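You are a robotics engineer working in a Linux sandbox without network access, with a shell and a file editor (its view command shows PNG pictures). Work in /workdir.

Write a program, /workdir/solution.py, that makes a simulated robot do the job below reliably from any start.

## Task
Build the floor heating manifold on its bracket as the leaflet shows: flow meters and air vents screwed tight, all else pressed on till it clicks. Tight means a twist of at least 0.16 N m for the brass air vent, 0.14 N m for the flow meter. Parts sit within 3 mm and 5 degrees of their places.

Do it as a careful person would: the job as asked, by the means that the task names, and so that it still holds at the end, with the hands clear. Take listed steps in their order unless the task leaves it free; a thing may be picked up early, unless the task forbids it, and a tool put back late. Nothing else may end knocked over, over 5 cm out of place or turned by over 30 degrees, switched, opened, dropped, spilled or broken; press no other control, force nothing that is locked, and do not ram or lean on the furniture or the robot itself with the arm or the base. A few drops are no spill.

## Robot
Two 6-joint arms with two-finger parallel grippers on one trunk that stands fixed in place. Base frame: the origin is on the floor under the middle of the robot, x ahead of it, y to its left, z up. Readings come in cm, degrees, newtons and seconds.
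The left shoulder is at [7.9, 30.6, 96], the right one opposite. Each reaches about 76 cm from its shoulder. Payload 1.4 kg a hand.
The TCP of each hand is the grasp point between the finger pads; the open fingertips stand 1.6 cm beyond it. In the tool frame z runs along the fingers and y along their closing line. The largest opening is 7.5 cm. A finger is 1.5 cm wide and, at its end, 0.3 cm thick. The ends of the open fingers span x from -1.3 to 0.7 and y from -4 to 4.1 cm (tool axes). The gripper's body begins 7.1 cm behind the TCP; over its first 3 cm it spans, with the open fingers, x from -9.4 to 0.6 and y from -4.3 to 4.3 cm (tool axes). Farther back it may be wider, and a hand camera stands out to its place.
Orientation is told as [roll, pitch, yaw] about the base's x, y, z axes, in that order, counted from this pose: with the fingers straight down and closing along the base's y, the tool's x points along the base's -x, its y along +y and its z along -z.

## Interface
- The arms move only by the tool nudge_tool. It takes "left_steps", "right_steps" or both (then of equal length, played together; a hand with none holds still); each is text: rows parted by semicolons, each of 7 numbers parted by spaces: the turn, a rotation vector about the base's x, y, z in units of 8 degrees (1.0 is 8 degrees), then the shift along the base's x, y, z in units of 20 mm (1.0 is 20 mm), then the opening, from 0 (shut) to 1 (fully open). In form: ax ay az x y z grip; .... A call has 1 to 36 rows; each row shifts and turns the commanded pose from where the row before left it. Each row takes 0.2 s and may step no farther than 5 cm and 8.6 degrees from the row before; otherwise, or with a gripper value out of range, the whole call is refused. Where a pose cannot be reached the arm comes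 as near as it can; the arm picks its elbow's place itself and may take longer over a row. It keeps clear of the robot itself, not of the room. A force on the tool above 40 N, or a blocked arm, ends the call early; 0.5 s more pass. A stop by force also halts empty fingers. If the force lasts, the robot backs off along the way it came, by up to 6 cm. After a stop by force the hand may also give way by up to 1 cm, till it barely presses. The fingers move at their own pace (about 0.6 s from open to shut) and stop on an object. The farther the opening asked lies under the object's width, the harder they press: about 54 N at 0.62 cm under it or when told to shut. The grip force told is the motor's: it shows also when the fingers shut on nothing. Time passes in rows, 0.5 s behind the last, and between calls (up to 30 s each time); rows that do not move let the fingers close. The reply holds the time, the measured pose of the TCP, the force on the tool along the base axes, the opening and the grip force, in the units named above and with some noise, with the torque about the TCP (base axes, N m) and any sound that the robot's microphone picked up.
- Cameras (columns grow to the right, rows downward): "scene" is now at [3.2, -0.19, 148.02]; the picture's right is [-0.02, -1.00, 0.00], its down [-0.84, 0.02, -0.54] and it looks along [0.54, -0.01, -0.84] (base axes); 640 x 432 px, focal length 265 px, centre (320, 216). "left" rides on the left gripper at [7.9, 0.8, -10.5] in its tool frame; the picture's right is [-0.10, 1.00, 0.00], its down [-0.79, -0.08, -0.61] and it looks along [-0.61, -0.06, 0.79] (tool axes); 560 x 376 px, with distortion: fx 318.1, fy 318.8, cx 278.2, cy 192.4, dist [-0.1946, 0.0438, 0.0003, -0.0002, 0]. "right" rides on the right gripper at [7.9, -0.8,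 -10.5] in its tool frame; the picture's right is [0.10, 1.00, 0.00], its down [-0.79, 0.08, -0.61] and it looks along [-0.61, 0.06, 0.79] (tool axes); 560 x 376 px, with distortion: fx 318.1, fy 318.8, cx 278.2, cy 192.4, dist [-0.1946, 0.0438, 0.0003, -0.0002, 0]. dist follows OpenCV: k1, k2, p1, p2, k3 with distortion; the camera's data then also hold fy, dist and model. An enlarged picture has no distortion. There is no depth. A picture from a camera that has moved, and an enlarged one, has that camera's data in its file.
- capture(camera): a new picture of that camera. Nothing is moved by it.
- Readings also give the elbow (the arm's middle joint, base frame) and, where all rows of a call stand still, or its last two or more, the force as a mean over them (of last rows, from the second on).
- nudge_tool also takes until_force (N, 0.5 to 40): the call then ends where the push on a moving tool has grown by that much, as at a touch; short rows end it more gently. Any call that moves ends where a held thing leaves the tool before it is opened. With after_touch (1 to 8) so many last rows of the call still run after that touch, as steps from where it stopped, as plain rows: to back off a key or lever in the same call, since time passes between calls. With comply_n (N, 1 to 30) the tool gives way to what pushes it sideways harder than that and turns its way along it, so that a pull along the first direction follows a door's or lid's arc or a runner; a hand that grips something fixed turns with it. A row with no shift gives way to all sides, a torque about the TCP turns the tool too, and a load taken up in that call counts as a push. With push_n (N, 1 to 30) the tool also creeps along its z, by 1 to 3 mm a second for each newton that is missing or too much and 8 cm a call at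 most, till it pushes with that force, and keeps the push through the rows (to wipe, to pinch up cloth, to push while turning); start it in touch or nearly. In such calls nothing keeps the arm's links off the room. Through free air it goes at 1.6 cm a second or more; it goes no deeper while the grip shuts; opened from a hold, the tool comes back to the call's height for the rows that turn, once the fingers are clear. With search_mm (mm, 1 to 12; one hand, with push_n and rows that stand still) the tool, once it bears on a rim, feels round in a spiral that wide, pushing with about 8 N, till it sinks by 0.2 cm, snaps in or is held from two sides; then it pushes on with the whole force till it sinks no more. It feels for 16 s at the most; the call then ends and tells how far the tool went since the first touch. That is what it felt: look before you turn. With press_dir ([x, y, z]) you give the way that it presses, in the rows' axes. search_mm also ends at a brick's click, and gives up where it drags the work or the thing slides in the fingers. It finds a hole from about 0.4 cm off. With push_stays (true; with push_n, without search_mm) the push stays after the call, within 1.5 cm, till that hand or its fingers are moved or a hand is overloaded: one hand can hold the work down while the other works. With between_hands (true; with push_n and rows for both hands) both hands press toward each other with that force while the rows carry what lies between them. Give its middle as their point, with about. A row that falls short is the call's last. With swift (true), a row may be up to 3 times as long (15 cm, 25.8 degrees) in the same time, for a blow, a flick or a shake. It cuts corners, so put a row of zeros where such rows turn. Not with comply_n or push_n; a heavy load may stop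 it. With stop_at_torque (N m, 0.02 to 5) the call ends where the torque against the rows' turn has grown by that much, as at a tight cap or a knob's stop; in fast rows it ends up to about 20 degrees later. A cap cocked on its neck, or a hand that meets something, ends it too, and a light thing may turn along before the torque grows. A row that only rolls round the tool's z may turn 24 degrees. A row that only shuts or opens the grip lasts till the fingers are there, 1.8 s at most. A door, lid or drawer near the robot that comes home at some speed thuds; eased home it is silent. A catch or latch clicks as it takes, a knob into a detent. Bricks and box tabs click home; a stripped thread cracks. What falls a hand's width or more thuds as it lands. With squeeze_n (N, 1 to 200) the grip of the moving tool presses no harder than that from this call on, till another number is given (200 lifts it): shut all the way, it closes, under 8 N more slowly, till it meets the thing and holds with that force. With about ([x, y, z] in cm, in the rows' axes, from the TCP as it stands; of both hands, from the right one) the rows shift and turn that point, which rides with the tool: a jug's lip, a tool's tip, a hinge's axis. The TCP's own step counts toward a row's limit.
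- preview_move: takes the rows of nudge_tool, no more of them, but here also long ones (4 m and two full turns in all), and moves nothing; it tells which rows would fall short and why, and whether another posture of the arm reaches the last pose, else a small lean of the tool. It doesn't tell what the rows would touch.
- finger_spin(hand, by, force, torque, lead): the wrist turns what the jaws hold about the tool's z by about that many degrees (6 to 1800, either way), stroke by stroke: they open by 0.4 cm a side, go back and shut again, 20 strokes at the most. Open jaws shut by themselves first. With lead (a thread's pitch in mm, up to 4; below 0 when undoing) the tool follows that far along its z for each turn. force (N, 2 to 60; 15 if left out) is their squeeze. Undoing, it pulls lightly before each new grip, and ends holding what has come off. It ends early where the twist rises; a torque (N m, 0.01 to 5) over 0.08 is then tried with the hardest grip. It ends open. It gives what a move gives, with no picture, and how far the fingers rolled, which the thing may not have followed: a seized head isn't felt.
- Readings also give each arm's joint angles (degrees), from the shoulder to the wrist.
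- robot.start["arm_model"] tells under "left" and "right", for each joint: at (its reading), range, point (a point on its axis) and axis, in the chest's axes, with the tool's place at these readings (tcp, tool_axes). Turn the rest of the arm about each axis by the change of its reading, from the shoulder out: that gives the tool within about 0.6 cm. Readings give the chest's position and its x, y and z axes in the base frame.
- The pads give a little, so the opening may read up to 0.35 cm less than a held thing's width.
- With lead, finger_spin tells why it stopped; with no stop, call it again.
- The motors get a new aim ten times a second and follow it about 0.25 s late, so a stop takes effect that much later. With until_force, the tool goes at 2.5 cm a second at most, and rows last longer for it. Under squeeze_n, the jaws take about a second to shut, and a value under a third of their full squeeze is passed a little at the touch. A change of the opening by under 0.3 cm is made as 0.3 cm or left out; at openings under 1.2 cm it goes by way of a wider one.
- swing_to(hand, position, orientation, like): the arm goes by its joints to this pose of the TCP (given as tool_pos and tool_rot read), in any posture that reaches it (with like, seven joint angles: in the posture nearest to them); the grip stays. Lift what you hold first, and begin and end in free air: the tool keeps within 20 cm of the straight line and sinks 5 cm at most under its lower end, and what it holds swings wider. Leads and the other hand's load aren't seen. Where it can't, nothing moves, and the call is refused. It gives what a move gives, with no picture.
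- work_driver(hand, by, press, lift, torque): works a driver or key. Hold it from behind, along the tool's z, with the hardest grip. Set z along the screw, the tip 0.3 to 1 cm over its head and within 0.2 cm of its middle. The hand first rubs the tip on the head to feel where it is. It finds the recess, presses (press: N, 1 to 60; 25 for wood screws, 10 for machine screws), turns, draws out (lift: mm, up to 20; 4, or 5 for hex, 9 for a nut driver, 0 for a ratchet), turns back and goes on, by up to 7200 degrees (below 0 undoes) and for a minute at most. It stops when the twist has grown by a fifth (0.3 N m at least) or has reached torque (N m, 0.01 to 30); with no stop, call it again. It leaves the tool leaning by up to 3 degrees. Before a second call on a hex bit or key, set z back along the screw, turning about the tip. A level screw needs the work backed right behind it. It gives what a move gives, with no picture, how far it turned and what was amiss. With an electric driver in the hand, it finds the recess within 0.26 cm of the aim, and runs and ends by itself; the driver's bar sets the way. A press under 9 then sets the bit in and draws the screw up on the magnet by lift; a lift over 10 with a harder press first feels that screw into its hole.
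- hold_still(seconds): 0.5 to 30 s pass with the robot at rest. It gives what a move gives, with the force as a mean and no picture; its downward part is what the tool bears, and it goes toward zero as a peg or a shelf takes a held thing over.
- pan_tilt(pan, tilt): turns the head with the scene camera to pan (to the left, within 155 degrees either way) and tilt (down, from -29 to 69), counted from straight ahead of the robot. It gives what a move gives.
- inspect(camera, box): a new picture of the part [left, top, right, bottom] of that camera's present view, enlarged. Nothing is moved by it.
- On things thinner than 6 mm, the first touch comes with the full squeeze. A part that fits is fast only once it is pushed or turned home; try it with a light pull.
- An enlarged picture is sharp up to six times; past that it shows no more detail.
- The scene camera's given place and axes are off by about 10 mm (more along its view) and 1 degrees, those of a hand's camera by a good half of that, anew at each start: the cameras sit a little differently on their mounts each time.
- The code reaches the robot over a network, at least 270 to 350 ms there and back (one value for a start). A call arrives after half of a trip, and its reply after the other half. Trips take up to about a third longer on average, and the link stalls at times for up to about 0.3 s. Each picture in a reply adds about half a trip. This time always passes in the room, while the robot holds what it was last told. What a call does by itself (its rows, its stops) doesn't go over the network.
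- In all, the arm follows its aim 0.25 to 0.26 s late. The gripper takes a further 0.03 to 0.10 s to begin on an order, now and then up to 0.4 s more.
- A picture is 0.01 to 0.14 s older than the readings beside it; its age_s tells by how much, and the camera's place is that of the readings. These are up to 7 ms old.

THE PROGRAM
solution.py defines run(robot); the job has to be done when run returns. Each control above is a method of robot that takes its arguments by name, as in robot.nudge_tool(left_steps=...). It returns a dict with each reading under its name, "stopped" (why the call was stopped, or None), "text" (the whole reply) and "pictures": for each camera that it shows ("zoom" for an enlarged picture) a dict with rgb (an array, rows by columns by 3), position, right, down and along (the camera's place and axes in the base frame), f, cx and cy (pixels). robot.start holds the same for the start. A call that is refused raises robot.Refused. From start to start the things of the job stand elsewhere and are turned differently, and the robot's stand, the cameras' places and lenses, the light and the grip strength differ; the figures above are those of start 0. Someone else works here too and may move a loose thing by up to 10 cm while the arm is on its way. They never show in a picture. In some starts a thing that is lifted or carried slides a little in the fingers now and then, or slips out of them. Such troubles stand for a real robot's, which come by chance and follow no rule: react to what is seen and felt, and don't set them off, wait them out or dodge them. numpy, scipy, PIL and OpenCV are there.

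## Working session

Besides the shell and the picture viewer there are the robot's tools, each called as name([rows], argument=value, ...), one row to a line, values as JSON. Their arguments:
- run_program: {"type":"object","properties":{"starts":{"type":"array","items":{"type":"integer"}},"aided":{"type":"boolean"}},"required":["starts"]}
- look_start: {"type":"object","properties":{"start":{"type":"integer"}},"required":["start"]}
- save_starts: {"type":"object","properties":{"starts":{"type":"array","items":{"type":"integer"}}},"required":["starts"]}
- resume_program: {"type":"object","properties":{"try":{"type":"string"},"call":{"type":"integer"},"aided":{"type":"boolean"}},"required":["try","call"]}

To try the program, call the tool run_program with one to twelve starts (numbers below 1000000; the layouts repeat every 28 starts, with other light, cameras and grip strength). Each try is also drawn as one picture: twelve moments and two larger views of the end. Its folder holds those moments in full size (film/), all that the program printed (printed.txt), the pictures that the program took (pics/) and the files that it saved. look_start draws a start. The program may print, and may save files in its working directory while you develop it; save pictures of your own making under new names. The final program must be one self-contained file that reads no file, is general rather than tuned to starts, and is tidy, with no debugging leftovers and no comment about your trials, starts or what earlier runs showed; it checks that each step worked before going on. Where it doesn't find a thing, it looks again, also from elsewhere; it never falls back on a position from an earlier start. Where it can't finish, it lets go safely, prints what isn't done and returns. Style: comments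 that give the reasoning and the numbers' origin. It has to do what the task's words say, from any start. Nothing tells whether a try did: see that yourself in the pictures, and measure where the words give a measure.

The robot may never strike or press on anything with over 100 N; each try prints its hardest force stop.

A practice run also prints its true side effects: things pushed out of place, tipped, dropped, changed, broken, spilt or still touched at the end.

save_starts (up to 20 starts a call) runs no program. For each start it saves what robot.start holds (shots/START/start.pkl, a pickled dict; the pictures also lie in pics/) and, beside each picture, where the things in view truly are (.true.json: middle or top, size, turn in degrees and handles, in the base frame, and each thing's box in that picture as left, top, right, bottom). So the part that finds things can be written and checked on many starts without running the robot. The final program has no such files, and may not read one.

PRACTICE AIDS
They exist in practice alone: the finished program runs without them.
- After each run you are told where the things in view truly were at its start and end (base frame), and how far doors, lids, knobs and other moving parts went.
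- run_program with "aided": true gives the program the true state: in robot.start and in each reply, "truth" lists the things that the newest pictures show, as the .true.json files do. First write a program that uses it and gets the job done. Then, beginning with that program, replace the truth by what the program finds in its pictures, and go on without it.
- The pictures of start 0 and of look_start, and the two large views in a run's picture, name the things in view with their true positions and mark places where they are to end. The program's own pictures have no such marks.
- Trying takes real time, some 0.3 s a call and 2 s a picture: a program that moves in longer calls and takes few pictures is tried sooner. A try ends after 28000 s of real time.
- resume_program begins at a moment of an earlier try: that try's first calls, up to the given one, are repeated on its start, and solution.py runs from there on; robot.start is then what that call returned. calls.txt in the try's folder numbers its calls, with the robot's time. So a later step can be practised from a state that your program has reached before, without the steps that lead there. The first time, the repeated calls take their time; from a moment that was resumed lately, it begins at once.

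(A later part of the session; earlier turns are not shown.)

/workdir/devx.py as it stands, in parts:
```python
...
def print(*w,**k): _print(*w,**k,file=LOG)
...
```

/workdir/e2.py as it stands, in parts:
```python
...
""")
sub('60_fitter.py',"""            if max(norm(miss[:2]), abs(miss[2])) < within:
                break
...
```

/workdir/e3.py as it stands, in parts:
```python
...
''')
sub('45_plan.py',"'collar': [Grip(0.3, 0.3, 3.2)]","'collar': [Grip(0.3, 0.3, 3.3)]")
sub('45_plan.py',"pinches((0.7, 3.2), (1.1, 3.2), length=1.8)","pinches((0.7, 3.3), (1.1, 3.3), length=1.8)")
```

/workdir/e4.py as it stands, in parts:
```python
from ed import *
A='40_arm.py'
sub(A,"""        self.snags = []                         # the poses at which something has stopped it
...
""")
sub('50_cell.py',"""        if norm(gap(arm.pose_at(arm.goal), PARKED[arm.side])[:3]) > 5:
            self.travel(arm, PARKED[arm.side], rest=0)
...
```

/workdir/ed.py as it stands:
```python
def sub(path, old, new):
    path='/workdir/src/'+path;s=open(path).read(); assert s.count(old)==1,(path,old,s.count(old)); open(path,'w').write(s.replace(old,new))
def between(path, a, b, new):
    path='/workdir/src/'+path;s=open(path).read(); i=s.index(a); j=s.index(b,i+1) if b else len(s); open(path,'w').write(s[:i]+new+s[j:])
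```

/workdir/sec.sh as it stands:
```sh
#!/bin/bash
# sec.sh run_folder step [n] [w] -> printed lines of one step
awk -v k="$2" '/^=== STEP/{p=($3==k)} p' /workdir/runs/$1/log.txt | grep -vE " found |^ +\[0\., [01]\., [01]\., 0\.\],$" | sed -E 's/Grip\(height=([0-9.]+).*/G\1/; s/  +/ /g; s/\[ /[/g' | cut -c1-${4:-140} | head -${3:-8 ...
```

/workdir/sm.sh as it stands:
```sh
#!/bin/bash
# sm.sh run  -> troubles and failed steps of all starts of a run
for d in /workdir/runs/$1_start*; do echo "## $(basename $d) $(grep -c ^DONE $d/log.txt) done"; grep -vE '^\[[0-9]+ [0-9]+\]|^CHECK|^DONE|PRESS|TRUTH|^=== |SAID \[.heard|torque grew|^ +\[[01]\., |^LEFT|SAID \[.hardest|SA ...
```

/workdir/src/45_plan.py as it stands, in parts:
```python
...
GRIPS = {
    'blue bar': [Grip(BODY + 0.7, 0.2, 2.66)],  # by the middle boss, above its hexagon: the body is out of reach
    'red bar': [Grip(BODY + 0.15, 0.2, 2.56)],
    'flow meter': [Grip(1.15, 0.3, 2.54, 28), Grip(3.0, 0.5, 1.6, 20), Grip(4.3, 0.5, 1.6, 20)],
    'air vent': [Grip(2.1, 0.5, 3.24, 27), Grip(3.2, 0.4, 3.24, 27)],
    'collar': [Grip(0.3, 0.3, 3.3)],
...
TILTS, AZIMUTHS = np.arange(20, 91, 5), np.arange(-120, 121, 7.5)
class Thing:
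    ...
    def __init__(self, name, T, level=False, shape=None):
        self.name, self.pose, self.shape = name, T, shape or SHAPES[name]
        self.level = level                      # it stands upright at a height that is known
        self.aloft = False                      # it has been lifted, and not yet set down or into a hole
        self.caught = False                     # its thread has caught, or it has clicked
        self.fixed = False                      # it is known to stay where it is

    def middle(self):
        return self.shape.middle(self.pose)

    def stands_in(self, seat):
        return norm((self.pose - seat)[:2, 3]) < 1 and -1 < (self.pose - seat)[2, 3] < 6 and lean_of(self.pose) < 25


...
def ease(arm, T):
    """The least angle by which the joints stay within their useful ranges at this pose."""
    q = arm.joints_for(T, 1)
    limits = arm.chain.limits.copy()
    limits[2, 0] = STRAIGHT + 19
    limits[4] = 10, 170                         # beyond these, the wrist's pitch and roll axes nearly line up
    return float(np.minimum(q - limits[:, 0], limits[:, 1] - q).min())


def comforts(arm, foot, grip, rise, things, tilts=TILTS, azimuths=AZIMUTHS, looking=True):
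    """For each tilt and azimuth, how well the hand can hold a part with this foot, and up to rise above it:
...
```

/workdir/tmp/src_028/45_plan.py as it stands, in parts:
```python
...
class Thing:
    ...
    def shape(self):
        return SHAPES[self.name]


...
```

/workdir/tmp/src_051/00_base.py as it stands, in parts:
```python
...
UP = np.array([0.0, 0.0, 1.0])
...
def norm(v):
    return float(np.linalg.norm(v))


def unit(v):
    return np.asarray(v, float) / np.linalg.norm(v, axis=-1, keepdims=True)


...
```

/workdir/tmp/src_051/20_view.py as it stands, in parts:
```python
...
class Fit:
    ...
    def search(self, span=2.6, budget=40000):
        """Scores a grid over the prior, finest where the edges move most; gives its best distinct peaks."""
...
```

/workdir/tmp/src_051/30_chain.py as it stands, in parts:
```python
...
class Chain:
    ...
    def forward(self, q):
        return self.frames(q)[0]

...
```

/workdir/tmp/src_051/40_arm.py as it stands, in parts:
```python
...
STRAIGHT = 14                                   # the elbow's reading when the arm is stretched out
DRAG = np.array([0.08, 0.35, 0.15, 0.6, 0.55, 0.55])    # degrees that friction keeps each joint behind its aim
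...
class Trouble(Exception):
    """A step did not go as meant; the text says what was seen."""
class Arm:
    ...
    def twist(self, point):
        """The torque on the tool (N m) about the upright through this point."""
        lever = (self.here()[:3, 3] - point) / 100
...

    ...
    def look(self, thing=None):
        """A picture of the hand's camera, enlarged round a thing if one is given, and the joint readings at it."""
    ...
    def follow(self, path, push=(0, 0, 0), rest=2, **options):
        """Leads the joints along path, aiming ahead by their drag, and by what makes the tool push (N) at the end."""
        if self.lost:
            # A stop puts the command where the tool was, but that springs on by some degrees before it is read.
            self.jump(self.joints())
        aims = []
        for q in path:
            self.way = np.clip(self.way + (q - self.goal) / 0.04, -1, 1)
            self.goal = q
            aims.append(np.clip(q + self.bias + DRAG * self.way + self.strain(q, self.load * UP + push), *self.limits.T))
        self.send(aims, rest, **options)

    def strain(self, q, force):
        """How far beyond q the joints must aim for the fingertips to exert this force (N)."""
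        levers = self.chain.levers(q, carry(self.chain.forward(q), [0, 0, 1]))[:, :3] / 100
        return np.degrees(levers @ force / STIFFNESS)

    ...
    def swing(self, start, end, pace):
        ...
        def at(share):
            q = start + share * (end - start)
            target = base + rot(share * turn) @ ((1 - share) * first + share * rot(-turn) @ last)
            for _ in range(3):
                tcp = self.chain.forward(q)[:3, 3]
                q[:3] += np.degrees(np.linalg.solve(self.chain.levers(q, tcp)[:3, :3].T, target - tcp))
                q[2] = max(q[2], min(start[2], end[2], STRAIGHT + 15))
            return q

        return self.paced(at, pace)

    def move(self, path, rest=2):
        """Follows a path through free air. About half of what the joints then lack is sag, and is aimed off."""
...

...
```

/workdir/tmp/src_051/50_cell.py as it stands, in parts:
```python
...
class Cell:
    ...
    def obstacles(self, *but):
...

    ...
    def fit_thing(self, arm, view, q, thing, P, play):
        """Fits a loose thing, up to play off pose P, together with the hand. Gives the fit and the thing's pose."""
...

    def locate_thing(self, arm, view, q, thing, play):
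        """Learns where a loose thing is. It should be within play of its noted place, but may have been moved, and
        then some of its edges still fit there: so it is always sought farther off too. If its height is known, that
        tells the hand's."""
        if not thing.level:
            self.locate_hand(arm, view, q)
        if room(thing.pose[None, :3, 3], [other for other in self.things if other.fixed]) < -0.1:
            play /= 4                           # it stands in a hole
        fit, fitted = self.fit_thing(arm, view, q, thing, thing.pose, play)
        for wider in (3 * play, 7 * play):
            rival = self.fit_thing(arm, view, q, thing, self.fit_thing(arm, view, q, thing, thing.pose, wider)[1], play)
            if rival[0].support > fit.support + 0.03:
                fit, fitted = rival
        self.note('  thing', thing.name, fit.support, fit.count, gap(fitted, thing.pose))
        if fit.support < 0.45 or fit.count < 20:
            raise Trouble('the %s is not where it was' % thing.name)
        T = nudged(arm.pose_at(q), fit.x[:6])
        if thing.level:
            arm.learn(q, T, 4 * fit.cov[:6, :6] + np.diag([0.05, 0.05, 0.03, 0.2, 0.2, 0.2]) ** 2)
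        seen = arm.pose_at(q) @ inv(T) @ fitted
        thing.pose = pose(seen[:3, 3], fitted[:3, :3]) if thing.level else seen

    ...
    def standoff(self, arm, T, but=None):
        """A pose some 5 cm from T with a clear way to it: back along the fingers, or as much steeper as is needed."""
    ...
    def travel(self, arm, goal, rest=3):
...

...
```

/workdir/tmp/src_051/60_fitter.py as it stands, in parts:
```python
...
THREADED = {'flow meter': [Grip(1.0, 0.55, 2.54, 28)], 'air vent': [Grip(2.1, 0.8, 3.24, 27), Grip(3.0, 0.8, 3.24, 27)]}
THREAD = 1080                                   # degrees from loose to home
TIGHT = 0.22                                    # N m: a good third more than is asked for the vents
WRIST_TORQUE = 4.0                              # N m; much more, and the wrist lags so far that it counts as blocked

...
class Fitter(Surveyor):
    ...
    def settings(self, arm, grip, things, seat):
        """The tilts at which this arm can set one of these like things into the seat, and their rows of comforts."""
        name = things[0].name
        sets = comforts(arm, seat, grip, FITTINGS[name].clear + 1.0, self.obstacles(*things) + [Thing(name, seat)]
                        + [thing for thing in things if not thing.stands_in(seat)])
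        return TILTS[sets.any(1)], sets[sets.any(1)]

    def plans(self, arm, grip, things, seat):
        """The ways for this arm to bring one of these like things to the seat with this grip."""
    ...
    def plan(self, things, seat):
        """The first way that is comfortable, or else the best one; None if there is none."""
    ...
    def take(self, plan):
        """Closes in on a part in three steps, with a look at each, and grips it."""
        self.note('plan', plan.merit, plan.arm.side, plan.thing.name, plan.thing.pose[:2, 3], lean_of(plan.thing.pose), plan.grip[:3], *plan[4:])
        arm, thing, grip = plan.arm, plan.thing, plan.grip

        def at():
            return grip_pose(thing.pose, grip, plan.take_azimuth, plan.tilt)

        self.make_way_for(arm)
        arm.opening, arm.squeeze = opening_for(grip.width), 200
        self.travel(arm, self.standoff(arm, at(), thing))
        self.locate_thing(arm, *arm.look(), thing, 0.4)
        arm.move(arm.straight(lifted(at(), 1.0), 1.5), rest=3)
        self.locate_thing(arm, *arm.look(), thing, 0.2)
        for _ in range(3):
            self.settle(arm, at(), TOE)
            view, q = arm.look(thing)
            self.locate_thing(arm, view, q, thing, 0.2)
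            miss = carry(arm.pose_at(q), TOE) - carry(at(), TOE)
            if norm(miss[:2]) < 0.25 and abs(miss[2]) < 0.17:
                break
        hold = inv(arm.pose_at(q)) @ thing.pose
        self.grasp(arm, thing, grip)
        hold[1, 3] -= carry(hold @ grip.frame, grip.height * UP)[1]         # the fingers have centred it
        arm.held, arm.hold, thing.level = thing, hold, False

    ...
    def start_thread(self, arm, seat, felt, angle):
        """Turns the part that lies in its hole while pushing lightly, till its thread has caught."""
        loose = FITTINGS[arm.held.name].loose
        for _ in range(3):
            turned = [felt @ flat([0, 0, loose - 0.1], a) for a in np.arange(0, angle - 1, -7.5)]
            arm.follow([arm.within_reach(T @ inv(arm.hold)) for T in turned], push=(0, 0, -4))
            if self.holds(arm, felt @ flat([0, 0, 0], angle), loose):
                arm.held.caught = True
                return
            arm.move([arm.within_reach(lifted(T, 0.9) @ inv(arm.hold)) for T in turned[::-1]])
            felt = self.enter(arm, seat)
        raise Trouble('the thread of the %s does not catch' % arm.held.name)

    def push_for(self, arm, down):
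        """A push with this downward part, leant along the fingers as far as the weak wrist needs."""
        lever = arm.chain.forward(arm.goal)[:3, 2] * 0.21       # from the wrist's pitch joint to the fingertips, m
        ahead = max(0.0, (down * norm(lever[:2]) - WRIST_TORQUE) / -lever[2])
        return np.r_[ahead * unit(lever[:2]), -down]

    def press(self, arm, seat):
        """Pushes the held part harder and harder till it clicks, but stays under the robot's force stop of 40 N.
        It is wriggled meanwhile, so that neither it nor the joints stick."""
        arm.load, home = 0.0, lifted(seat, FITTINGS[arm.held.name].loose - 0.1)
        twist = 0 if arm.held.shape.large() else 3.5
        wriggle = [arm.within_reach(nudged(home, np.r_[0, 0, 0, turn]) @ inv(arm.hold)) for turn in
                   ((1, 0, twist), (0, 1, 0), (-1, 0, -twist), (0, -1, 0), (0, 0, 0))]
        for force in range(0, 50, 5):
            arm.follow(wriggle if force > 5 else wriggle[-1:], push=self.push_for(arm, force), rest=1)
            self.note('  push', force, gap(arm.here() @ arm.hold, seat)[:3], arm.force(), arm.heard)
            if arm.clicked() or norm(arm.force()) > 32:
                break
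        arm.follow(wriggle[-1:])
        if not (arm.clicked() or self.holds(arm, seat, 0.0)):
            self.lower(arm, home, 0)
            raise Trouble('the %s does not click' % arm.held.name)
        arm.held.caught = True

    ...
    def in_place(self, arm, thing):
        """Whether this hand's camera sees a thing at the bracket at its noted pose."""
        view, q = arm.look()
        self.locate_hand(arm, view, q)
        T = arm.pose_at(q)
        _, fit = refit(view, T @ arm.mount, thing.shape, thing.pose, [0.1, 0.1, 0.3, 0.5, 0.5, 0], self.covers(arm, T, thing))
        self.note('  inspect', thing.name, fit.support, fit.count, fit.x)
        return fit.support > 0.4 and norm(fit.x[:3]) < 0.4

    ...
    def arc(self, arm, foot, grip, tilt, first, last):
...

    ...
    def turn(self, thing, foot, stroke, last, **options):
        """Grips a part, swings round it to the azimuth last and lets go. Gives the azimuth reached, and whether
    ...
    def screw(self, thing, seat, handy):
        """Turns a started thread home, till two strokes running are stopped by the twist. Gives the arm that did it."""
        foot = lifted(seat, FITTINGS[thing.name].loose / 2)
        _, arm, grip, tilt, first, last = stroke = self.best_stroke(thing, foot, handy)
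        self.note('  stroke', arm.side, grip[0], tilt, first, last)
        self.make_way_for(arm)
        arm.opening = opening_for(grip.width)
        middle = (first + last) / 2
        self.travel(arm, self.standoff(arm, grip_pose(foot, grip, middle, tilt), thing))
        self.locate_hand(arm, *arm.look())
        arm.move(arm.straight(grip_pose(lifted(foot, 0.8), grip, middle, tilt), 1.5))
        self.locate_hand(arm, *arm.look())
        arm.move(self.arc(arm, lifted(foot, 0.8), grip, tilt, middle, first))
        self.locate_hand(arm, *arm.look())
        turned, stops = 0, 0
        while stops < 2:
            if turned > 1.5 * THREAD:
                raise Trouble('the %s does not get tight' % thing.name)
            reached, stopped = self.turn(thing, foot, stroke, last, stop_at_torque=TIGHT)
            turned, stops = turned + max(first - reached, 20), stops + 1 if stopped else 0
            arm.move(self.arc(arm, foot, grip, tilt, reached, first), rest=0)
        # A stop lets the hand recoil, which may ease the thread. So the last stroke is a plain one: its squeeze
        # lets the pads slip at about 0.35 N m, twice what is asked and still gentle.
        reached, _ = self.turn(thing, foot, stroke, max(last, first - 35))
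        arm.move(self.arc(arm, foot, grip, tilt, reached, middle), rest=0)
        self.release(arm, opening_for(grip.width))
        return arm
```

```bash
cd /workdir; cat > e5.py <<'E'
from ed import *
# a rival fit must not be a known neighbour
sub('50_cell.py','''        fit, fitted = self.fit_thing(arm, view, q, thing, thing.pose, play)
        for wider in (3 * play, 7 * play):
            rival = self.fit_thing(arm, view, q, thing, self.fit_thing(arm, view, q, thing, thing.pose, wider)[1], play)
            if rival[0].support > fit.support + 0.03:
                fit, fitted = rival
''','''        fit, fitted = self.fit_thing(arm, view, q, thing, thing.pose, play)
        others = [other for other in self.things if other is not thing and other.name in GRIPS]
        for wider in (3 * play, 7 * play):
            rival, P = self.fit_thing(arm, view, q, thing, self.fit_thing(arm, view, q, thing, thing.pose, wider)[1], play)
            # Its neighbours look just like it, and a few edges fit anywhere.
            if (rival.support > fit.support + 0.03 and rival.count > 0.6 * fit.count
                    and all(norm(other.middle() - thing.shape.middle(P)) > 2 for other in others)):
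                fit, fitted = rival, P
''')
sub('60_fitter.py','''        self.travel(arm, self.standoff(arm, at(), thing))
        self.locate_thing(arm, *arm.look(), thing, 0.4)
''','''        for _ in range(3):
            noted = thing.middle()
            self.travel(arm, self.standoff(arm, at(), thing))
            self.locate_thing(arm, *arm.look(), thing, 0.4)
            if norm(thing.middle() - noted) < 1:
                break
            if not comforts(arm, thing.pose, grip, 2.5, self.obstacles(), [plan.tilt], [plan.take_azimuth]).any():
                raise Trouble('the %s is out of this grip\\'s reach now' % thing.name)
''')
# pushes
between('60_fitter.py','    def push_for(self, arm, down):','    def press(','''    def push_for(self, arm, force):
        """A push of this size, as nearly downward as the weak wrist can bear: the rest goes along the fingers."""
        fingers = arm.chain.forward(arm.goal)[:3, 2]
        lean = max(0.0, np.arccos(-fingers[2]) - np.arcsin(WRIST_FORCE / max(force, WRIST_FORCE)))
        return force * (np.sin(lean) * unit(fingers * [1, 1, 0]) - np.cos(lean) * UP)

''')
sub('60_fitter.py','''WRIST_TORQUE = 4.0                              # N m; much more, and the wrist lags so far that it counts as blocked''',
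'''WRIST_FORCE = 19.0                              # N across the fingers; under much more the wrist counts as blocked''')
sub('60_fitter.py','for force in range(0, 50, 5):','for force in range(0, 55, 5):')
sub('60_fitter.py','''                        + [thing for thing in things if not thing.stands_in(seat)])
''','''                        + [thing for thing in things if not thing.stands_in(seat)])
        if name not in THREADED:                # a level hand cannot press down hard enough
            sets *= np.clip((80 - TILTS[:, None]) / 20, 0.1, 1)
''')
# slow near the stretch
sub('40_arm.py','''        aims = []
        for q in path:
            self.way = np.clip(self.way + (q - self.goal) / 0.04, -1, 1)
            self.goal = q
            aims.append(np.clip(q + self.bias + DRAG * self.way + self.strain(q, self.load * UP + push), *self.limits.T))
''','''        aims = []
        for end in path:
            # Near the stretch the hand strays up to 2 cm from its readings, unless the elbow moves the slower the
            # straighter it is: 8 degrees a row when bent by 45, and 2 when bent by 22.
            bends = np.maximum(np.array([self.goal[2], end[2]]) - STRAIGHT, 10)
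            for q in np.linspace(self.goal, end, int(250 * np.ptp(1 / bends)) + 2)[1:]:
                self.way = np.clip(self.way + (q - self.goal) / 0.04, -1, 1)
                self.goal = q
                aim = q + self.bias + DRAG * self.way + self.strain(q, self.load * UP + push)
                aims.append(np.clip(aim, *self.limits.T))
''')
# threads
sub('45_plan.py','''        self.fixed = False ''','''        self.turned = 0.0                       # the degrees by which the fingers have turned it since
        self.fixed = False ''')
sub('60_fitter.py','''                arm.held.caught = True
                return
''','''                arm.held.caught, arm.held.turned = True, -angle
                return
''')
between('60_fitter.py','        turned, stops = 0, 0','        # A stop lets','''        # The joints' friction can feign a stop. So one that comes before the thread's end must recur five times.
        stops, limit = 0, thing.turned + 1.5 * THREAD
        while stops < (2 if thing.turned > THREAD - 40 else 5):
            if thing.turned > limit:
                raise Trouble('the %s does not get tight' % thing.name)
            reached, stopped = self.turn(thing, foot, stroke, last, stop_at_torque=TIGHT)
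            stops = stops + 1 if stopped else 0
            thing.turned += first - reached
            arm.move(self.arc(arm, foot, grip, tilt, reached, first), rest=0)
''')
sub('60_fitter.py','"""Turns a started thread home, till two strokes running are stopped by the twist. Gives the arm that did it."""','"""Turns a started thread home, till the twist stops stroke after stroke. Gives the arm that did it."""')
sub('60_fitter.py','return fit.support > 0.4 and norm(fit.x[:3]) < 0.4','return fit.support > 0.4 and norm(fit.x[:3]) < (0.25 if thing.name in THREADED else 0.4)')
E
PYTHONPATH=/workdir python e5.py; grep -h "inspect " runs/047_start*/log.txt runs/051_start*/log.txt | python -c "
import sys,re,collections,numpy as np
C=collections.defaultdict(list)
for l in sys.stdin:
    m=re.search(r'inspect ([a-z ]+) ([\d.]+) (\d+) \[(.*)\]',l);x=np.array(m.group(4).split(),float);C[m.group(1)].append((float(m.group(2)),np.linalg.norm(x[:3]),x[2],np.linalg.norm(x[3:5])))
for k,v in C.items():
    v=np.array(v);print(k,len(v),'support',np.sort(v[:,0])[:3],'norm',np.sort(v[:,1])[-5:].round(2),'z',np.sort(v[:,2])[[0,len(v)//2,-3,-2,-1]],'tilt',np.sort(v[:,3])[-3:].round(1))
"; cat /tmp/bash_jobs.1000/48c3c87070d8/stdout | tail -n +19 | cut -c1-250
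```

```text
blue bar 24 support [0.65 0.74 0.74] norm [0.11 0.11 0.12 0.12 0.13] z [0.   0.05 0.1  0.1  0.11] tilt [0.5 0.5 0.6]
red bar 24 support [0.69 0.7  0.73] norm [0.14 0.15 0.17 0.18 0.23] z [0.01 0.09 0.12 0.14 0.16] tilt [0.5 0.5 0.6]
flow meter 72 support [0.68 0.7  0.71] norm [0.11 0.11 0.11 0.36 0.41] z [-0.02  0.02  0.07  0.36  0.41] tilt [0.3 0.4 0.4]
air vent 48 support [0.6 0.7 0.7] norm [0.1  0.12 0.12 0.16 0.18] z [-0.01  0.03  0.07  0.07  0.09] tilt [0.2 0.3 0.3]
collar 63 support [0.68 0.71 0.71] norm [0.14 0.14 0.16 0.16 0.22] z [-0.05  0.02  0.09  0.1   0.13] tilt [0.3 0.3 0.3]
valve head 63 support [0.69 0.7  0.7 ] norm [0.15 0.16 0.16 0.16 0.17] z [-0.07  0.03  0.08  0.08  0.13] tilt [0.8 0.8 0.9]
red thermometer 21 support [0.8  0.82 0.83] norm [0.1  0.11 0.12 0.13 0.15] z [-0.01  0.02  0.07  0.1   0.11] tilt [0.4 0.4 0.4]
blue thermometer 21 support [0.85 0.87 0.9 ] norm [0.1  0.11 0.12 0.12 0.16] z [-0.01  0.07  0.1   0.11  0.14] tilt [0.4 0.5 0.5]
0 [53. -6.] [52.5 -6.5]: bbL115/40 rbL78/55 fmR94/55(60|R82/55) fmR85/50(75|R97/60) fmR84/45(75|R105/60) avR107/50(75|R105/70) avR105/45(90|R120/45) ccL52/50 ccR104/45 ccR112/45 vhR69/50 vhR69/50 vhR69/50 rtR38/55 btR107/50 61s
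1 [51. -7.] [52.5 -6.5]: bbL114/40 rbL79/55 fmR94/55(60|R82/55) fmR85/50(75|R97/60) fmR85/45(75|R105/60) avR104/45(75|R105/70) avR109/50(97|R120/45) ccL52/50 ccR105/45 ccR112/45 vhR69/50 vhR69/50 vhR69/50 rtR38/55 btR107/50 59s
2 [52. -1.] [52.5 -1.5]: bbL119/40 rbL86/50 fmR83/60(52|L97/60) fmR95/55(60|R82/55) fmR103/50(67|R105/60) avR109/50(75|R105/70) avR102/45(82|R120/45) ccL77/45 ccR57/50 ccR94/45 vhR69/50 vhR69/50 vhR69/50 rtR4/60 btR101/50 64s
3 [48. -7.] [47.5 -6.5]: bbL119/40 rbL100/50 fmR90/40(60|R90/55) fmR90/35(60|R105/45) fmR103/35(75|R120/65) avR107/45(82|R120/40) avR109/45(97|R120/45) ccL112/45 ccR115/40 ccR116/40 vhR69/50 vhR69/50 vhR69/50 rtR103/50 btR107/50 66s
4 [53. -1.] [52.5 -1.5]: bbL119/40 rbL86/50 fmR83/60(52|L97/60) fmR95/55(60|R82/55) fmR103/55(75|R105/60) avR103/45(75|R105/70) avR109/50(90|R120/45) ccL76/45 ccR57/50 ccR94/45 vhR69/50 vhR69/50 vhR69/50 rtR4/60 btR101/50 62s
5 [53. -1.] [52.5 -1.5]: bbL119/40 rbL86/50 fmR83/60(52|L97/60) fmR95/55(60|R82/55) fmR103/55(75|R105/60) avR105/50(75|R105/70) avR109/50(90|R120/45) ccL76/45 ccR57/50 ccR95/45 vhR69/50 vhR69/50 vhR69/50 rtR4/60 btR101/50 62s
6 [53. -0.] [52.5 -1.5]: bbL119/40 rbL86/50 fmR83/60(52|L97/60) fmR95/55(60|R82/55) fmR103/50(67|R105/60) avR109/50(75|R105/70) avR105/45(82|R120/45) ccL77/45 ccR57/50 ccR95/45 vhR69/50 vhR69/50 vhR69/50 rtR4/60 btR101/50 62s
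7 [54. -5.] [52.5 -6.5]: bbL116/40 rbL79/55 fmR101/60(75|R82/55) fmR85/50(75|R97/60) fmR86/45(75|R105/60) avR109/50(75|R105/70) avR108/45(90|R120/45) ccL52/50 ccR105/45 ccR106/45 vhR69/50 vhR69/50 vhR69/50 rtR38/55 btR107/50 64s
8 [50. -1.] [47.5 -1.5]: bbL119/40 rbL109/45 fmR85/50(75|L112/55) fmR86/45(75|R97/50) fmR86/45(75|R120/60) avR109/50(82|R112/40) avR105/45(90|R120/45) ccL116/40 ccR32/50 cc--- vhR69/50 vhR69/50 vhR69/50 rtR50/55 btR106/50 68s
9 [52. -3.] [52.5 -1.5]: bbL119/40 rbL86/50 fmR83/60(52|L97/60) fmR95/55(60|R82/55) fmR103/55(75|R105/60) avR103/50(75|R105/70) avR109/45(82|R120/45) ccL76/45 ccR57/50 ccR94/45 vhR69/50 vhR69/50 vhR69/50 rtR4/60 btR101/50 61s
10 [54. -1.] [52.5 -1.5]: bbL119/40 rbL86/50 fmR83/60(52|L97/60) fmR95/55(60|R82/55) fmR103/50(67|R105/60) avR103/45(75|R105/70) avR107/45(82|R120/45) ccL77/45 ccR57/50 ccR83/45 vhR69/50 vhR69/50 vhR69/50 rtR4/60 btR101/50 60s
11 [46. -6.] [47.5 -6.5]: bbL118/40 rbL100/50 fmR89/40(60|R90/55) fmR90/35(60|R105/45) fmR104/35(75|R120/65) avR109/50(82|R120/40) avR106/45(97|R120/45) ccL112/45 ccR115/40 ccR116/40 vhR69/50 vhR69/50 vhR69/50 rtR103/50 btR107/50 62s
12 [54. -1.] [52.5 -1.5]: bbL119/40 rbL86/50 fmR80/60(52|L97/60) fmR95/55(60|R82/55) fmR104/55(75|R105/60) avR103/45(75|R105/70) avR108/45(82|R120/45) ccL76/45 ccR57/50 ccR95/45 vhR69/50 vhR69/50 vhR69/50 rtR4/60 btR101/50 64s
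13 [54. -5.] [52.5 -6.5]: bbL113/40 rbL78/55 fmR96/60(75|R82/55) fmR85/50(75|R97/60) fmR86/45(75|R105/60) avR109/50(75|R105/70) avR106/45(90|R120/45) ccR57/50 ccR106/45 ccR112/45 vhR69/50 vhR69/50 vhR69/50 rtR39/55 btR107/50 60s
14 [54. -1.] [52.5 -1.5]: bbL119/40 rbL86/50 fmR91/65(75|L97/60) fmR100/60(75|R82/55) fmR103/55(75|R105/60) avR109/50(75|R105/70) avR108/45(82|R120/45) ccL76/45 ccR57/50 ccR89/45 vhR69/50 vhR69/50 vhR69/50 rtR4/60 btR101/50 60s
15 [55. -0.] [52.5 -1.5]: bbL119/40 rbL86/50 fmR83/60(52|L97/60) fmR95/55(60|R82/55) fmR103/50(67|R105/60) avR109/50(75|R105/70) avR107/45(82|R120/45) ccL76/45 ccR57/50 ccR95/45 vhR69/50 vhR69/50 vhR68/55 rtR4/60 btR101/50 60s
16 [52. -0.] [52.5 -1.5]: bbL119/40 rbL86/50 fmR97/65(75|L97/60) fmR82/55(75|R82/55) fmR103/55(75|R105/60) avR109/50(75|R105/70) avR107/45(82|R120/45) ccL77/45 ccR57/50 ccR95/45 vhR69/50 vhR69/50 vhR69/50 rtR4/60 btR101/50 60s
17 [50. -3.] [52.5 -1.5]: bbL117/40 rbL85/50 fmR83/60(52|L97/60) fmR95/55(60|R82/55) fmR103/55(75|R105/60) avR103/45(75|R105/70) avR109/45(120|R120/45) ccL77/45 ccR57/50 ccR95/45 vhR69/50 vhR69/50 vhR69/50 rtL12/55 btR101/50 62s
```

```bash
cd /workdir; python - <<'E'
from ed import *
sub('60_fitter.py','norm(fit.x[:3]) < (0.25 if thing.name in THREADED else 0.4)','norm(fit.x[:3]) < 0.3')
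sub('45_plan.py','# the degrees by which the fingers have turned it since','# the degrees by which the fingers have screwed it in')
sub('45_plan.py','    limits[2, 0] = STRAIGHT + 19\n','    limits[2, 0] = STRAIGHT + 19                # a straighter arm falls short of its readings\n')
E
cp tmp/exp_full.py exp.py; ./mk.sh
```

```text
(no output)
```

run_program(starts=[73,60,56,72], aided=true)

```text
start 73: the program ran to its end; ended at 2003 s after 902 calls; force stops 0; side effects: none; picture: runs/056_start73/film.png
truly, at the start (base frame, cm): red flow bar middle [53.0, 31.8, 78.3], turned 24.0 degrees; blue return bar middle [56.2, 24.5, 78.3], turned 24.0 degrees; flow meter middle [62.9, -21.2, 78.6], turned -75.0 degrees; flow meter middle [64.5, -27.0, 78.6], turned -75.0 degrees; flow meter middle [66.0, -32.8, 78.6], turned -75.0 degrees; red locking collar middle [44.3, 4.1, 74.9], turned -94.0 degrees; red locking collar middle [44.5, -3.1, 74.9], turned -111.0 degrees; red locking collar middle [42.5, -14.9, 74.9], turned -82.0 degrees; brass air vent middle [57.1, -22.8, 78.3], turned -75.0 degrees; brass air vent middle [60.3, -34.3, 78.3], turned -75.0 degrees; white valve head middle [41.1, -20.8, 76.7], turned -79.0 degrees; white valve head middle [42.1, -30.2, 76.7], turned -104.0 degrees; white valve head middle [40.9, -39.6, 76.7], turned -94.0 degrees; red thermometer middle [50.8, -24.5, 75.8], turned -75.0 degrees; blue thermometer middle [54.0, -36.1, 75.8], turned -75.0 degrees; bar rest middle [55.3, 28.5, 75.3], turned -66.0 degrees
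truly, at the end (base frame, cm): red flow bar middle [62.5, -0.8, 84.3], turned -90.0 degrees; blue return bar middle [52.5, -0.8, 80.3], turned -90.0 degrees; flow meter middle [62.5, 4.0, 89.0], turned -23.0 degrees; flow meter middle [62.5, -1.5, 89.0], turned -59.0 degrees; flow meter middle [62.5, -7.0, 89.0], turned -68.0 degrees; red locking collar middle [62.5, 4.0, 87.9], turned -80.0 degrees; red locking collar middle [62.5, -1.5, 87.9], turned -88.0 degrees; red locking collar middle [62.5, -7.0, 87.9], turned -31.0 degrees; brass air vent middle [62.5, -13.3, 88.7], turned -76.0 degrees; brass air vent middle [52.4, -13.3, 84.7], turned -59.0 degrees; white valve head middle [52.5, -1.5, 84.8], turned 10.0 degrees; white valve head middle [52.5, -7.0, 84.9], turned -38.0 degrees; white valve head middle [52.5, 4.0, 84.8], turned -6.0 degrees; red thermometer middle [62.5, 10.3, 87.5], turned -54.0 degrees; blue thermometer middle [52.6, 10.3, 83.5], turned -91.0 degrees; bar rest middle [55.3, 28.5, 75.3], turned -66.0 degrees
LEFT [] t 2002.8

start 60: the program ran to its end; ended at 1946 s after 882 calls; force stops 0; side effects: none; picture: runs/056_start60/film.png
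truly, at the start (base frame, cm): red flow bar middle [48.6, 28.8, 78.3], turned 6.0 degrees; blue return bar middle [49.4, 20.8, 78.3], turned 6.0 degrees; flow meter middle [67.7, -27.3, 78.6], turned -90.0 degrees; flow meter middle [67.7, -33.3, 78.6], turned -90.0 degrees; flow meter middle [67.7, -39.3, 78.6], turned -90.0 degrees; red locking collar middle [42.6, 9.0, 74.9], turned -102.0 degrees; red locking collar middle [43.3, 0.9, 74.9], turned -68.0 degrees; red locking collar middle [43.5, -10.5, 74.9], turned -61.0 degrees; brass air vent middle [61.7, -27.3, 78.3], turned -90.0 degrees; brass air vent middle [61.7, -39.3, 78.3], turned -90.0 degrees; white valve head middle [45.4, -21.1, 76.7], turned -65.0 degrees; white valve head middle [42.7, -28.9, 76.7], turned -96.0 degrees; white valve head middle [46.1, -35.6, 76.7], turned -102.0 degrees; red thermometer middle [55.2, -27.2, 75.8], turned -90.0 degrees; blue thermometer middle [55.2, -39.2, 75.8], turned -90.0 degrees; bar rest middle [49.7, 24.9, 75.3], turned -84.0 degrees
truly, at the end (base frame, cm): red flow bar middle [62.5, -0.8, 84.3], turned -90.0 degrees; blue return bar middle [52.5, -0.8, 80.3], turned -90.0 degrees; flow meter middle [62.5, -1.5, 89.0], turned -7.0 degrees; flow meter middle [62.5, 4.0, 89.0], turned -38.0 degrees; flow meter middle [62.5, -7.0, 89.0], turned -10.0 degrees; red locking collar middle [62.5, 4.0, 87.9], turned -117.0 degrees; red locking collar middle [62.5, -1.5, 87.9], turned -79.0 degrees; red locking collar middle [62.5, -7.0, 87.9], turned -49.0 degrees; brass air vent middle [62.5, -13.3, 88.7], turned -84.0 degrees; brass air vent middle [52.5, -13.3, 84.7], turned -106.0 degrees; white valve head middle [52.5, -1.5, 84.8], turned -30.0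 degrees; white valve head middle [52.5, 4.0, 84.9], turned -59.0 degrees; white valve head middle [52.5, -7.0, 84.9], turned -88.0 degrees; red thermometer middle [62.5, 10.3, 87.5], turned -83.0 degrees; blue thermometer middle [52.5, 10.3, 83.5], turned -83.0 degrees; bar rest middle [49.7, 24.9, 75.3], turned -84.0 degrees
LEFT [] t 1946.2

start 56: the program ran to its end; ended at 1944 s after 877 calls; force stops 0; side effects: none; picture: runs/056_start56/film.png
truly, at the start (base frame, cm): red flow bar middle [49.3, 28.2, 78.3], turned 23.0 degrees; blue return bar middle [52.4, 20.8, 78.3], turned 23.0 degrees; flow meter middle [68.7, -28.8, 78.6], turned -97.0 degrees; flow meter middle [68.0, -34.7, 78.6], turned -97.0 degrees; flow meter middle [67.2, -40.7, 78.6], turned -97.0 degrees; red locking collar middle [45.2, 4.8, 74.9], turned -81.0 degrees; red locking collar middle [41.5, -7.4, 74.9], turned -108.0 degrees; red locking collar middle [44.7, -14.5, 74.9], turned -66.0 degrees; brass air vent middle [62.7, -28.1, 78.3], turned -97.0 degrees; brass air vent middle [61.3, -40.0, 78.3], turned -97.0 degrees; white valve head middle [44.8, -20.9, 76.7], turned -63.0 degrees; white valve head middle [46.9, -34.9, 76.7], turned -100.0 degrees; white valve head middle [43.7, -44.6, 76.7], turned -88.0 degrees; red thermometer middle [56.2, -27.3, 75.8], turned -97.0 degrees; blue thermometer middle [54.8, -39.2, 75.8], turned -97.0 degrees; bar rest middle [51.5, 24.8, 75.3], turned -67.0 degrees
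truly, at the end (base frame, cm): red flow bar middle [62.5, -5.8, 84.3], turned -90.0 degrees; blue return bar middle [52.5, -5.8, 80.3], turned -90.0 degrees; flow meter middle [62.5, -12.0, 89.0], turned -54.0 degrees; flow meter middle [62.5, -1.0, 89.0], turned -31.0 degrees; flow meter middle [62.5, -6.5, 89.0], turned -70.0 degrees; red locking collar middle [62.5, -12.0, 87.9], turned -89.0 degrees; red locking collar middle [62.5, -1.0, 87.9], turned -86.0 degrees; red locking collar middle [62.5, -6.5, 87.9], turned -6.0 degrees; brass air vent middle [52.6, -18.3, 84.7], turned -81.0 degrees; brass air vent middle [62.4, -18.3, 88.7], turned -88.0 degrees; white valve head middle [52.5, -1.0, 84.8], turned -25.0 degrees; white valve head middle [52.5, -12.0, 84.9], turned -99.0 degrees; white valve head middle [52.5, -6.5, 84.9], turned -87.0 degrees; red thermometer middle [62.6, 5.3, 87.5], turned -110.0 degrees; blue thermometer middle [52.4, 5.3, 83.5], turned -74.0 degrees; bar rest middle [51.6, 24.8, 75.3], turned -67.0 degrees
LEFT [] t 1944.1

start 72: the program ran to its end; ended at 2966 s after 1375 calls; force stops 0; side effects: none; picture: runs/056_start72/film.png
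truly, at the start (base frame, cm): red flow bar middle [53.8, 36.1, 78.3], turned 10.0 degrees; blue return bar middle [55.1, 28.2, 78.3], turned 10.0 degrees; flow meter middle [66.5, -24.9, 78.6], turned -101.0 degrees; flow meter middle [65.4, -30.8, 78.6], turned -101.0 degrees; flow meter middle [64.3, -36.7, 78.6], turned -101.0 degrees; red locking collar middle [43.8, 7.3, 74.9], turned -94.0 degrees; red locking collar middle [44.2, -2.6, 74.9], turned -64.0 degrees; red locking collar middle [40.7, -9.8, 74.9], turned -65.0 degrees; brass air vent middle [60.6, -23.7, 78.3], turned -101.0 degrees; brass air vent middle [58.4, -35.5, 78.3], turned -101.0 degrees; white valve head middle [42.4, -20.2, 76.7], turned -108.0 degrees; white valve head middle [41.6, -29.8, 76.7], turned -70.0 degrees; white valve head middle [42.1, -36.0, 76.7], turned -89.0 degrees; red thermometer middle [54.3, -22.5, 75.8], turned -101.0 degrees; blue thermometer middle [52.0, -34.3, 75.8], turned -101.0 degrees; drilled parts block middle [59.3, -29.6, 75.1], turned -101.0 degrees
truly, at the end (base frame, cm): red flow bar middle [53.8, 36.8, 78.3], turned 11.0 degrees; blue return bar middle [54.5, 29.4, 78.3], turned 8.0 degrees; flow meter middle [66.5, -24.9, 78.6], turned -101.0 degrees; flow meter middle [65.4, -30.8, 78.6], turned -101.0 degrees; flow meter middle [64.3, -36.7, 78.6], turned -101.0 degrees; red locking collar middle [43.8, 7.3, 74.9], turned -94.0 degrees; red locking collar middle [44.2, -2.6, 74.9], turned -64.0 degrees; red locking collar middle [40.7, -9.8, 74.9], turned -65.0 degrees; brass air vent middle [60.6, -23.7, 78.3], turned -101.0 degrees; brass air vent middle [58.4, -35.5, 78.3], turned -101.0 degrees; white valve head middle [42.4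, -20.2, 76.7], turned -108.0 degrees; white valve head middle [41.6, -29.8, 76.7], turned -70.0 degrees; white valve head middle [42.1, -36.0, 76.7], turned -89.0 degrees; red thermometer middle [54.3, -22.5, 75.8], turned -101.0 degrees; blue thermometer middle [52.0, -34.3, 75.8], turned -101.0 degrees; bar rest middle [55.2, 32.3, 75.3], turned -80.0 degrees
LEFT [('blue bar', 'front rail'), ('red bar', 'rear rail'), ('flow meter', 'left socket'), ('flow meter', 'middle socket'), ('flow meter', 'right socket'), ('air vent', 'red bar'), ('air vent', 'blue bar'), ('collar', 'left meter'), ('collar', 'middle meter'), ('collar', 'right meter'), ('valve head', 'left boss'), ('valve head', 'middle boss'), ('valve head', 'right boss'), ('red thermometer', 'red bar'), ('blue thermometer', 'blue bar')] t 2965.8
```

```bash
cd /workdir; ./sm.sh 056 | head -40; ./sec.sh 056_start72 0 60 150; grep -m3 -n "plan " runs/051_start72/log.txt; head -14 runs/056_start72/log.txt | cut -c1-150
```

```text
## 056_start56 15 done
## 056_start60 15 done
## 056_start72 0 done
      2 blue bar, front rail: the blue bar does not go in
blue bar, front rail: left arm stays 1.1 cm off its aim
FAILED 0 blue bar 637 s [55.1, 28.5] t0 z74.8
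red bar, rear rail: left arm cannot reach [63.1 -1.1 90. ]
red bar, rear rail: left arm stays 1.2 cm off its aim
red bar, rear rail: left arm stays 0.8 cm off its aim
FAILED 1 red bar 392 s [53.7, 36.7] t0 z74.8
blue bar, front rail: the blue bar does not go in
blue bar, front rail: left arm stays 0.9 cm off its aim
blue bar, front rail: the blue bar does not go in
FAILED 0 blue bar 613 s [54.9, 29.0] t0 z74.8
red bar, rear rail: left arm stays 0.9 cm off its aim
red bar, rear rail: left arm cannot reach [62.5 -0.8 90.1]
red bar, rear rail: left arm cannot reach [62.9 -1.  90.1]
FAILED 1 red bar 394 s [53.5, 36.9] t0 z74.8
blue bar, front rail: left arm stays 1.0 cm off its aim
blue bar, front rail: left arm stays 0.8 cm off its aim
blue bar, front rail: left arm cannot reach [53.4 -1.3 86.6]
FAILED 0 blue bar 534 s [54.5, 29.4] t0 z74.8
      2 red bar, rear rail: left arm stays 1.0 cm off its aim
red bar, rear rail: the red bar is not where it was
FAILED 1 red bar 350 s [53.8, 36.8] t0 z74.8
## 056_start73 15 done
valve head, middle boss: the valve head is not where it was
=== STEP 0 blue bar front rail
[23 46] plan 1.18 left blue bar [56.73 28.66] 0.0 (3.9000000000000004, 0.2, 2.66) 40 -45.0 -45.0 -90.0
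[25 74] thing blue bar 0.85 430 [1.18 1.36 -0. -0.03 -0.01 -2.09]
[27 77] thing blue bar 0.84 468 [0.02 0.07 0. -0.03 -0.04 -0.27]
[29 80] thing blue bar 0.84 510 [0. 0.14 0. -0.04 -0.05 0.09]
[31 83] thing blue bar 0.85 429 [-0.01 0.02 0. -0.02 -0.04 -0.01]
[32 85] width 2.62
[37 99] held 0.82 0.84 [-0.03 -0.01 0.03 0.62 0. -0.32]
[37 99] hand 0.48 620 [0.23 -0.07 0.05 -0.05 0.07 -0.17]
[37 99] off [0.1 -0.06 0.05 -0.54 0.27 -0.21]
[40 104] held 0.51 0.77 SLID [-0.04 0.01 0.03 1.15 -1.98 -0.33]
[40 104] hand 0.65 653 [0.13 -1.32 0.1 0.83 -0.41 1.98]
[40 104] gauge [0.48 -1.62 2.02 -1.88 -1.41 1.53] by joints [0.24 -0.36 1.94] [-2.49 3.39 7.36]
[42 112] held 0.47 0.81 SLID [0.01 -0. -0.02 -0.3 -4.87 2.22]
[42 112] hand 0.54 690 [0.09 0. 0.03 0.71 0.25 1.41]
[42 112] gauge [0.63 -0.15 2.05 -1.98 -4.51 0.32] by joints [0.48 -0.23 2.02] [-0.9 -0.13 3.04]
[46 118] held 0.8 0.8 [-0.01 0. -0. -0.15 -0.41 0.09]
[46 118] hand 0.53 698 [0.08 0.11 -0.16 0.36 -0.17 0.5 ]
[46 118] off [0.13 0.03 -0.09 0.11 0.06 0.19]
[49 122] held 0.81 0.81 [0.01 -0. -0.03 -0.12 0.04 0.32]
[49 122] hand 0.56 769 [0.12 0.1 0.18 0.26 -0.46 0.71]
[49 122] gauge [-0.05 0.29 1.93 0.38 -0.42 0.37] by joints [-0.21 0.17 1.77] [-3.72 3.28 7.17]
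[51 131] held 0.54 0.79 SLID [0.01 -0. -0.03 1.93 -1.21 2.09]
[51 131] hand 0.56 685 [-0.08 -0.24 -0.04 0.92 -0.51 1.56]
[51 131] gauge [0.2 -0.21 1.81 -0.61 -1.52 -0.88] by joints [0.17 -0.07 1.87] [0.78 -1.26 -0.1 ]
[53 134] held 0.82 0.82 [-0. -0. 0. -0.16 -0.41 0.47]
[53 134] hand 0.47 636 [-0.04 -0.16 0.1 -0.22 0.11 -0.25]
[53 134] off [-0.1 -0.07 0.02 -0.2 -0.16 -0.23]
[56 138] held 0.43 0.81 SLID [-0. -0.01 -0.03 0.65 -3.77 0.66]
[56 138] hand 0.55 739 [-0.07 -0.03 0.19 0.97 -0.48 2.04]
[56 138] gauge [0.48 -0.13 2.03 -1.67 -3.23 1.58] by joints [0.47 -0.22 1.87] [-5.99 4.05 5.36]
[58 147] held 0.41 0.8 SLID [-0.03 -0. 0.01 0.86 -4.03 1.52]
[58 147] hand 0.56 790 [-0.03 -0.15 -0.02 1.12 -0.54 2.2 ]
[58 147] gauge [0.51 -0.43 1.99 -1.73 -3.73 1.5 ] by joints [0.46 -0.38 2.02] [1.22 -1.83 4. ]
[60 151] held 0.8 0.81 [-0.01 0. 0.02 0.18 -0.33 0.12]
[60 151] hand 0.53 769 [0.01 0.23 -0.16 0.14 -0.12 0.48]
[60 151] off [0.07 0.24 -0.14 0.08 0.2 0.25]
[63 154] held 0.8 0.81 [-0.02 0. 0.03 0.2 -0.53 0.08]
[63 154] hand 0.47 799 [-0.07 -0.04 -0.06 -0. -0.01 -0.05]
[63 154] off [-0.05 -0.11 0. -0.18 -0.16 -0.13]
[66 159] held 0.79 0.79 [-0.01 -0. 0.02 0.01 0.02 0.26]
[66 159] hand 0.58 792 [-0.13 -0.39 0.05 1.04 -0.41 1.73]
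[66 159] gauge [-0.08 -0.04 2.02 0.94 -0.91 1.54] by joints [-0.05 0.25 1.98] [-0.58 0.33 -2.29]
[69 175] held 0.7 0.79 SLID [-0.02 0. 0.02 0.97 -1.28 1.37]
[69 175] hand 0.57 792 [-0.04 -0.31 -0.02 1.08 -0.42 1.81]
[69 175] gauge [0.13 -0.3 1.83 -0.39 -1.67 -0.16] by joints [0.11 -0.09 1.87] [3.67 -3.16 -0.61]
[74 186] held 0.69 0.79 SLID [-0.02 0.01 0.01 0.27 -1.76 0.48]
[74 186] hand 0.5 773 [-0.03 0.1 -0.02 0.07 -0.18 0.15]
[74 186] off [0.38 -0.07 0.18 -2.35 -3.21 -0.46]
[79 196] held 0.8 0.81 [0.03 -0.01 -0.02 0.32 0.38 0.46]
[79 196] hand 0.51 775 [-0.14 -0.01 -0.18 0.09 0.17 -0.02]
[79 196] off [0.37 -0.2 0.17 -2.53 -3.27 -0.5 ]
[84 204] held 0.79 0.79 [0.04 -0. -0.02 0.38 -0.24 0.35]
[84 204] hand 0.51 797 [0.02 0.07 -0.02 0.12 -0.11 0.16]
[84 204] off [0.06 0.11 -0.5 -1.77 -2.57 -0.43]
[89 212] held 0.71 0.77 SLID [0.05 -0. -0.02 0.33 1.53 0.53]
[89 212] hand 0.53 785 [-0.06 0. 0.01 0.05 -0.03 -0.01]
[89 212] off [-0.04 0.11 -0.58 -0.82 -1.36 -0.83]
[92 216] held 0.81 0.8 [-0.01 0. 0.02 0.28 -0.03 0.07]
[92 216] hand 0.56 785 [0.05 -0.36 0.27 0.87 -0.48 1.63]
28:[23 47] plan 1.19 left blue bar [56.73 28.66] 0.0 (3.9000000000000004, 0.2, 2.66) 40 -45.0 -45.0 -97.5
50:[50 123] plan 0.98 left red bar [55.4  36.55] 0.0 (3.35, 0.2, 2.56) 50 -52.5 -52.5 -60.0
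75:[86 189] plan 1.03 right flow meter [ 65.05 -36.35] 0.0 (4.3, 0.5, 1.6) 60 52.5 67.5 -7.5
[0 0] mount 0.95 [-0.08 -0.34  0.52  0.44 -0.38 -0.52]
[1 4] mount 0.93 [ 0.37 -0.14  0.92 -0.03 -0.13 -0.09]
[5 8] bracket [np.float64(0.897870603633778), np.float64(0.21935123544613697), np.float64(0.17106453526567755)]
[8 15]   hand 0.5 926 [ 1.58  2.59  0.37  2.99 -3.95 -7.56]
[10 18]   hand 0.49 833 [-0.   -0.13 -0.28 -0.08  0.44 -0.1 ]
[12 22]   hand 0.54 580 [ 0.32 -0.17  0.33  0.51  0.   -0.32]
[15 33]   hand 0.78 902 [ 0.85 -0.41 -0.66 -2.84  2.43 -0.8 ]
[17 36]   hand 0.75 841 [ 0.05  0.2  -0.03 -0.07  0.57  0.2 ]
[19 40]   hand 0.77 644 [ 0.07 -0.05  0.   -0.11  0.21  0.11]
[23 46] found blue bar 0.67 [56.73 28.66] 99.6
[23 46] found red bar 0.7 [55.39 36.55] 99.6
[23 46] found block 0.79 [ 60.05 -29.24] -10.91
[23 46] found blue thermometer 0.87 [ 52.74 -33.93] -0.0
[23 46] found red thermometer 0.87 [ 55.02 -22.16] -0.0
```

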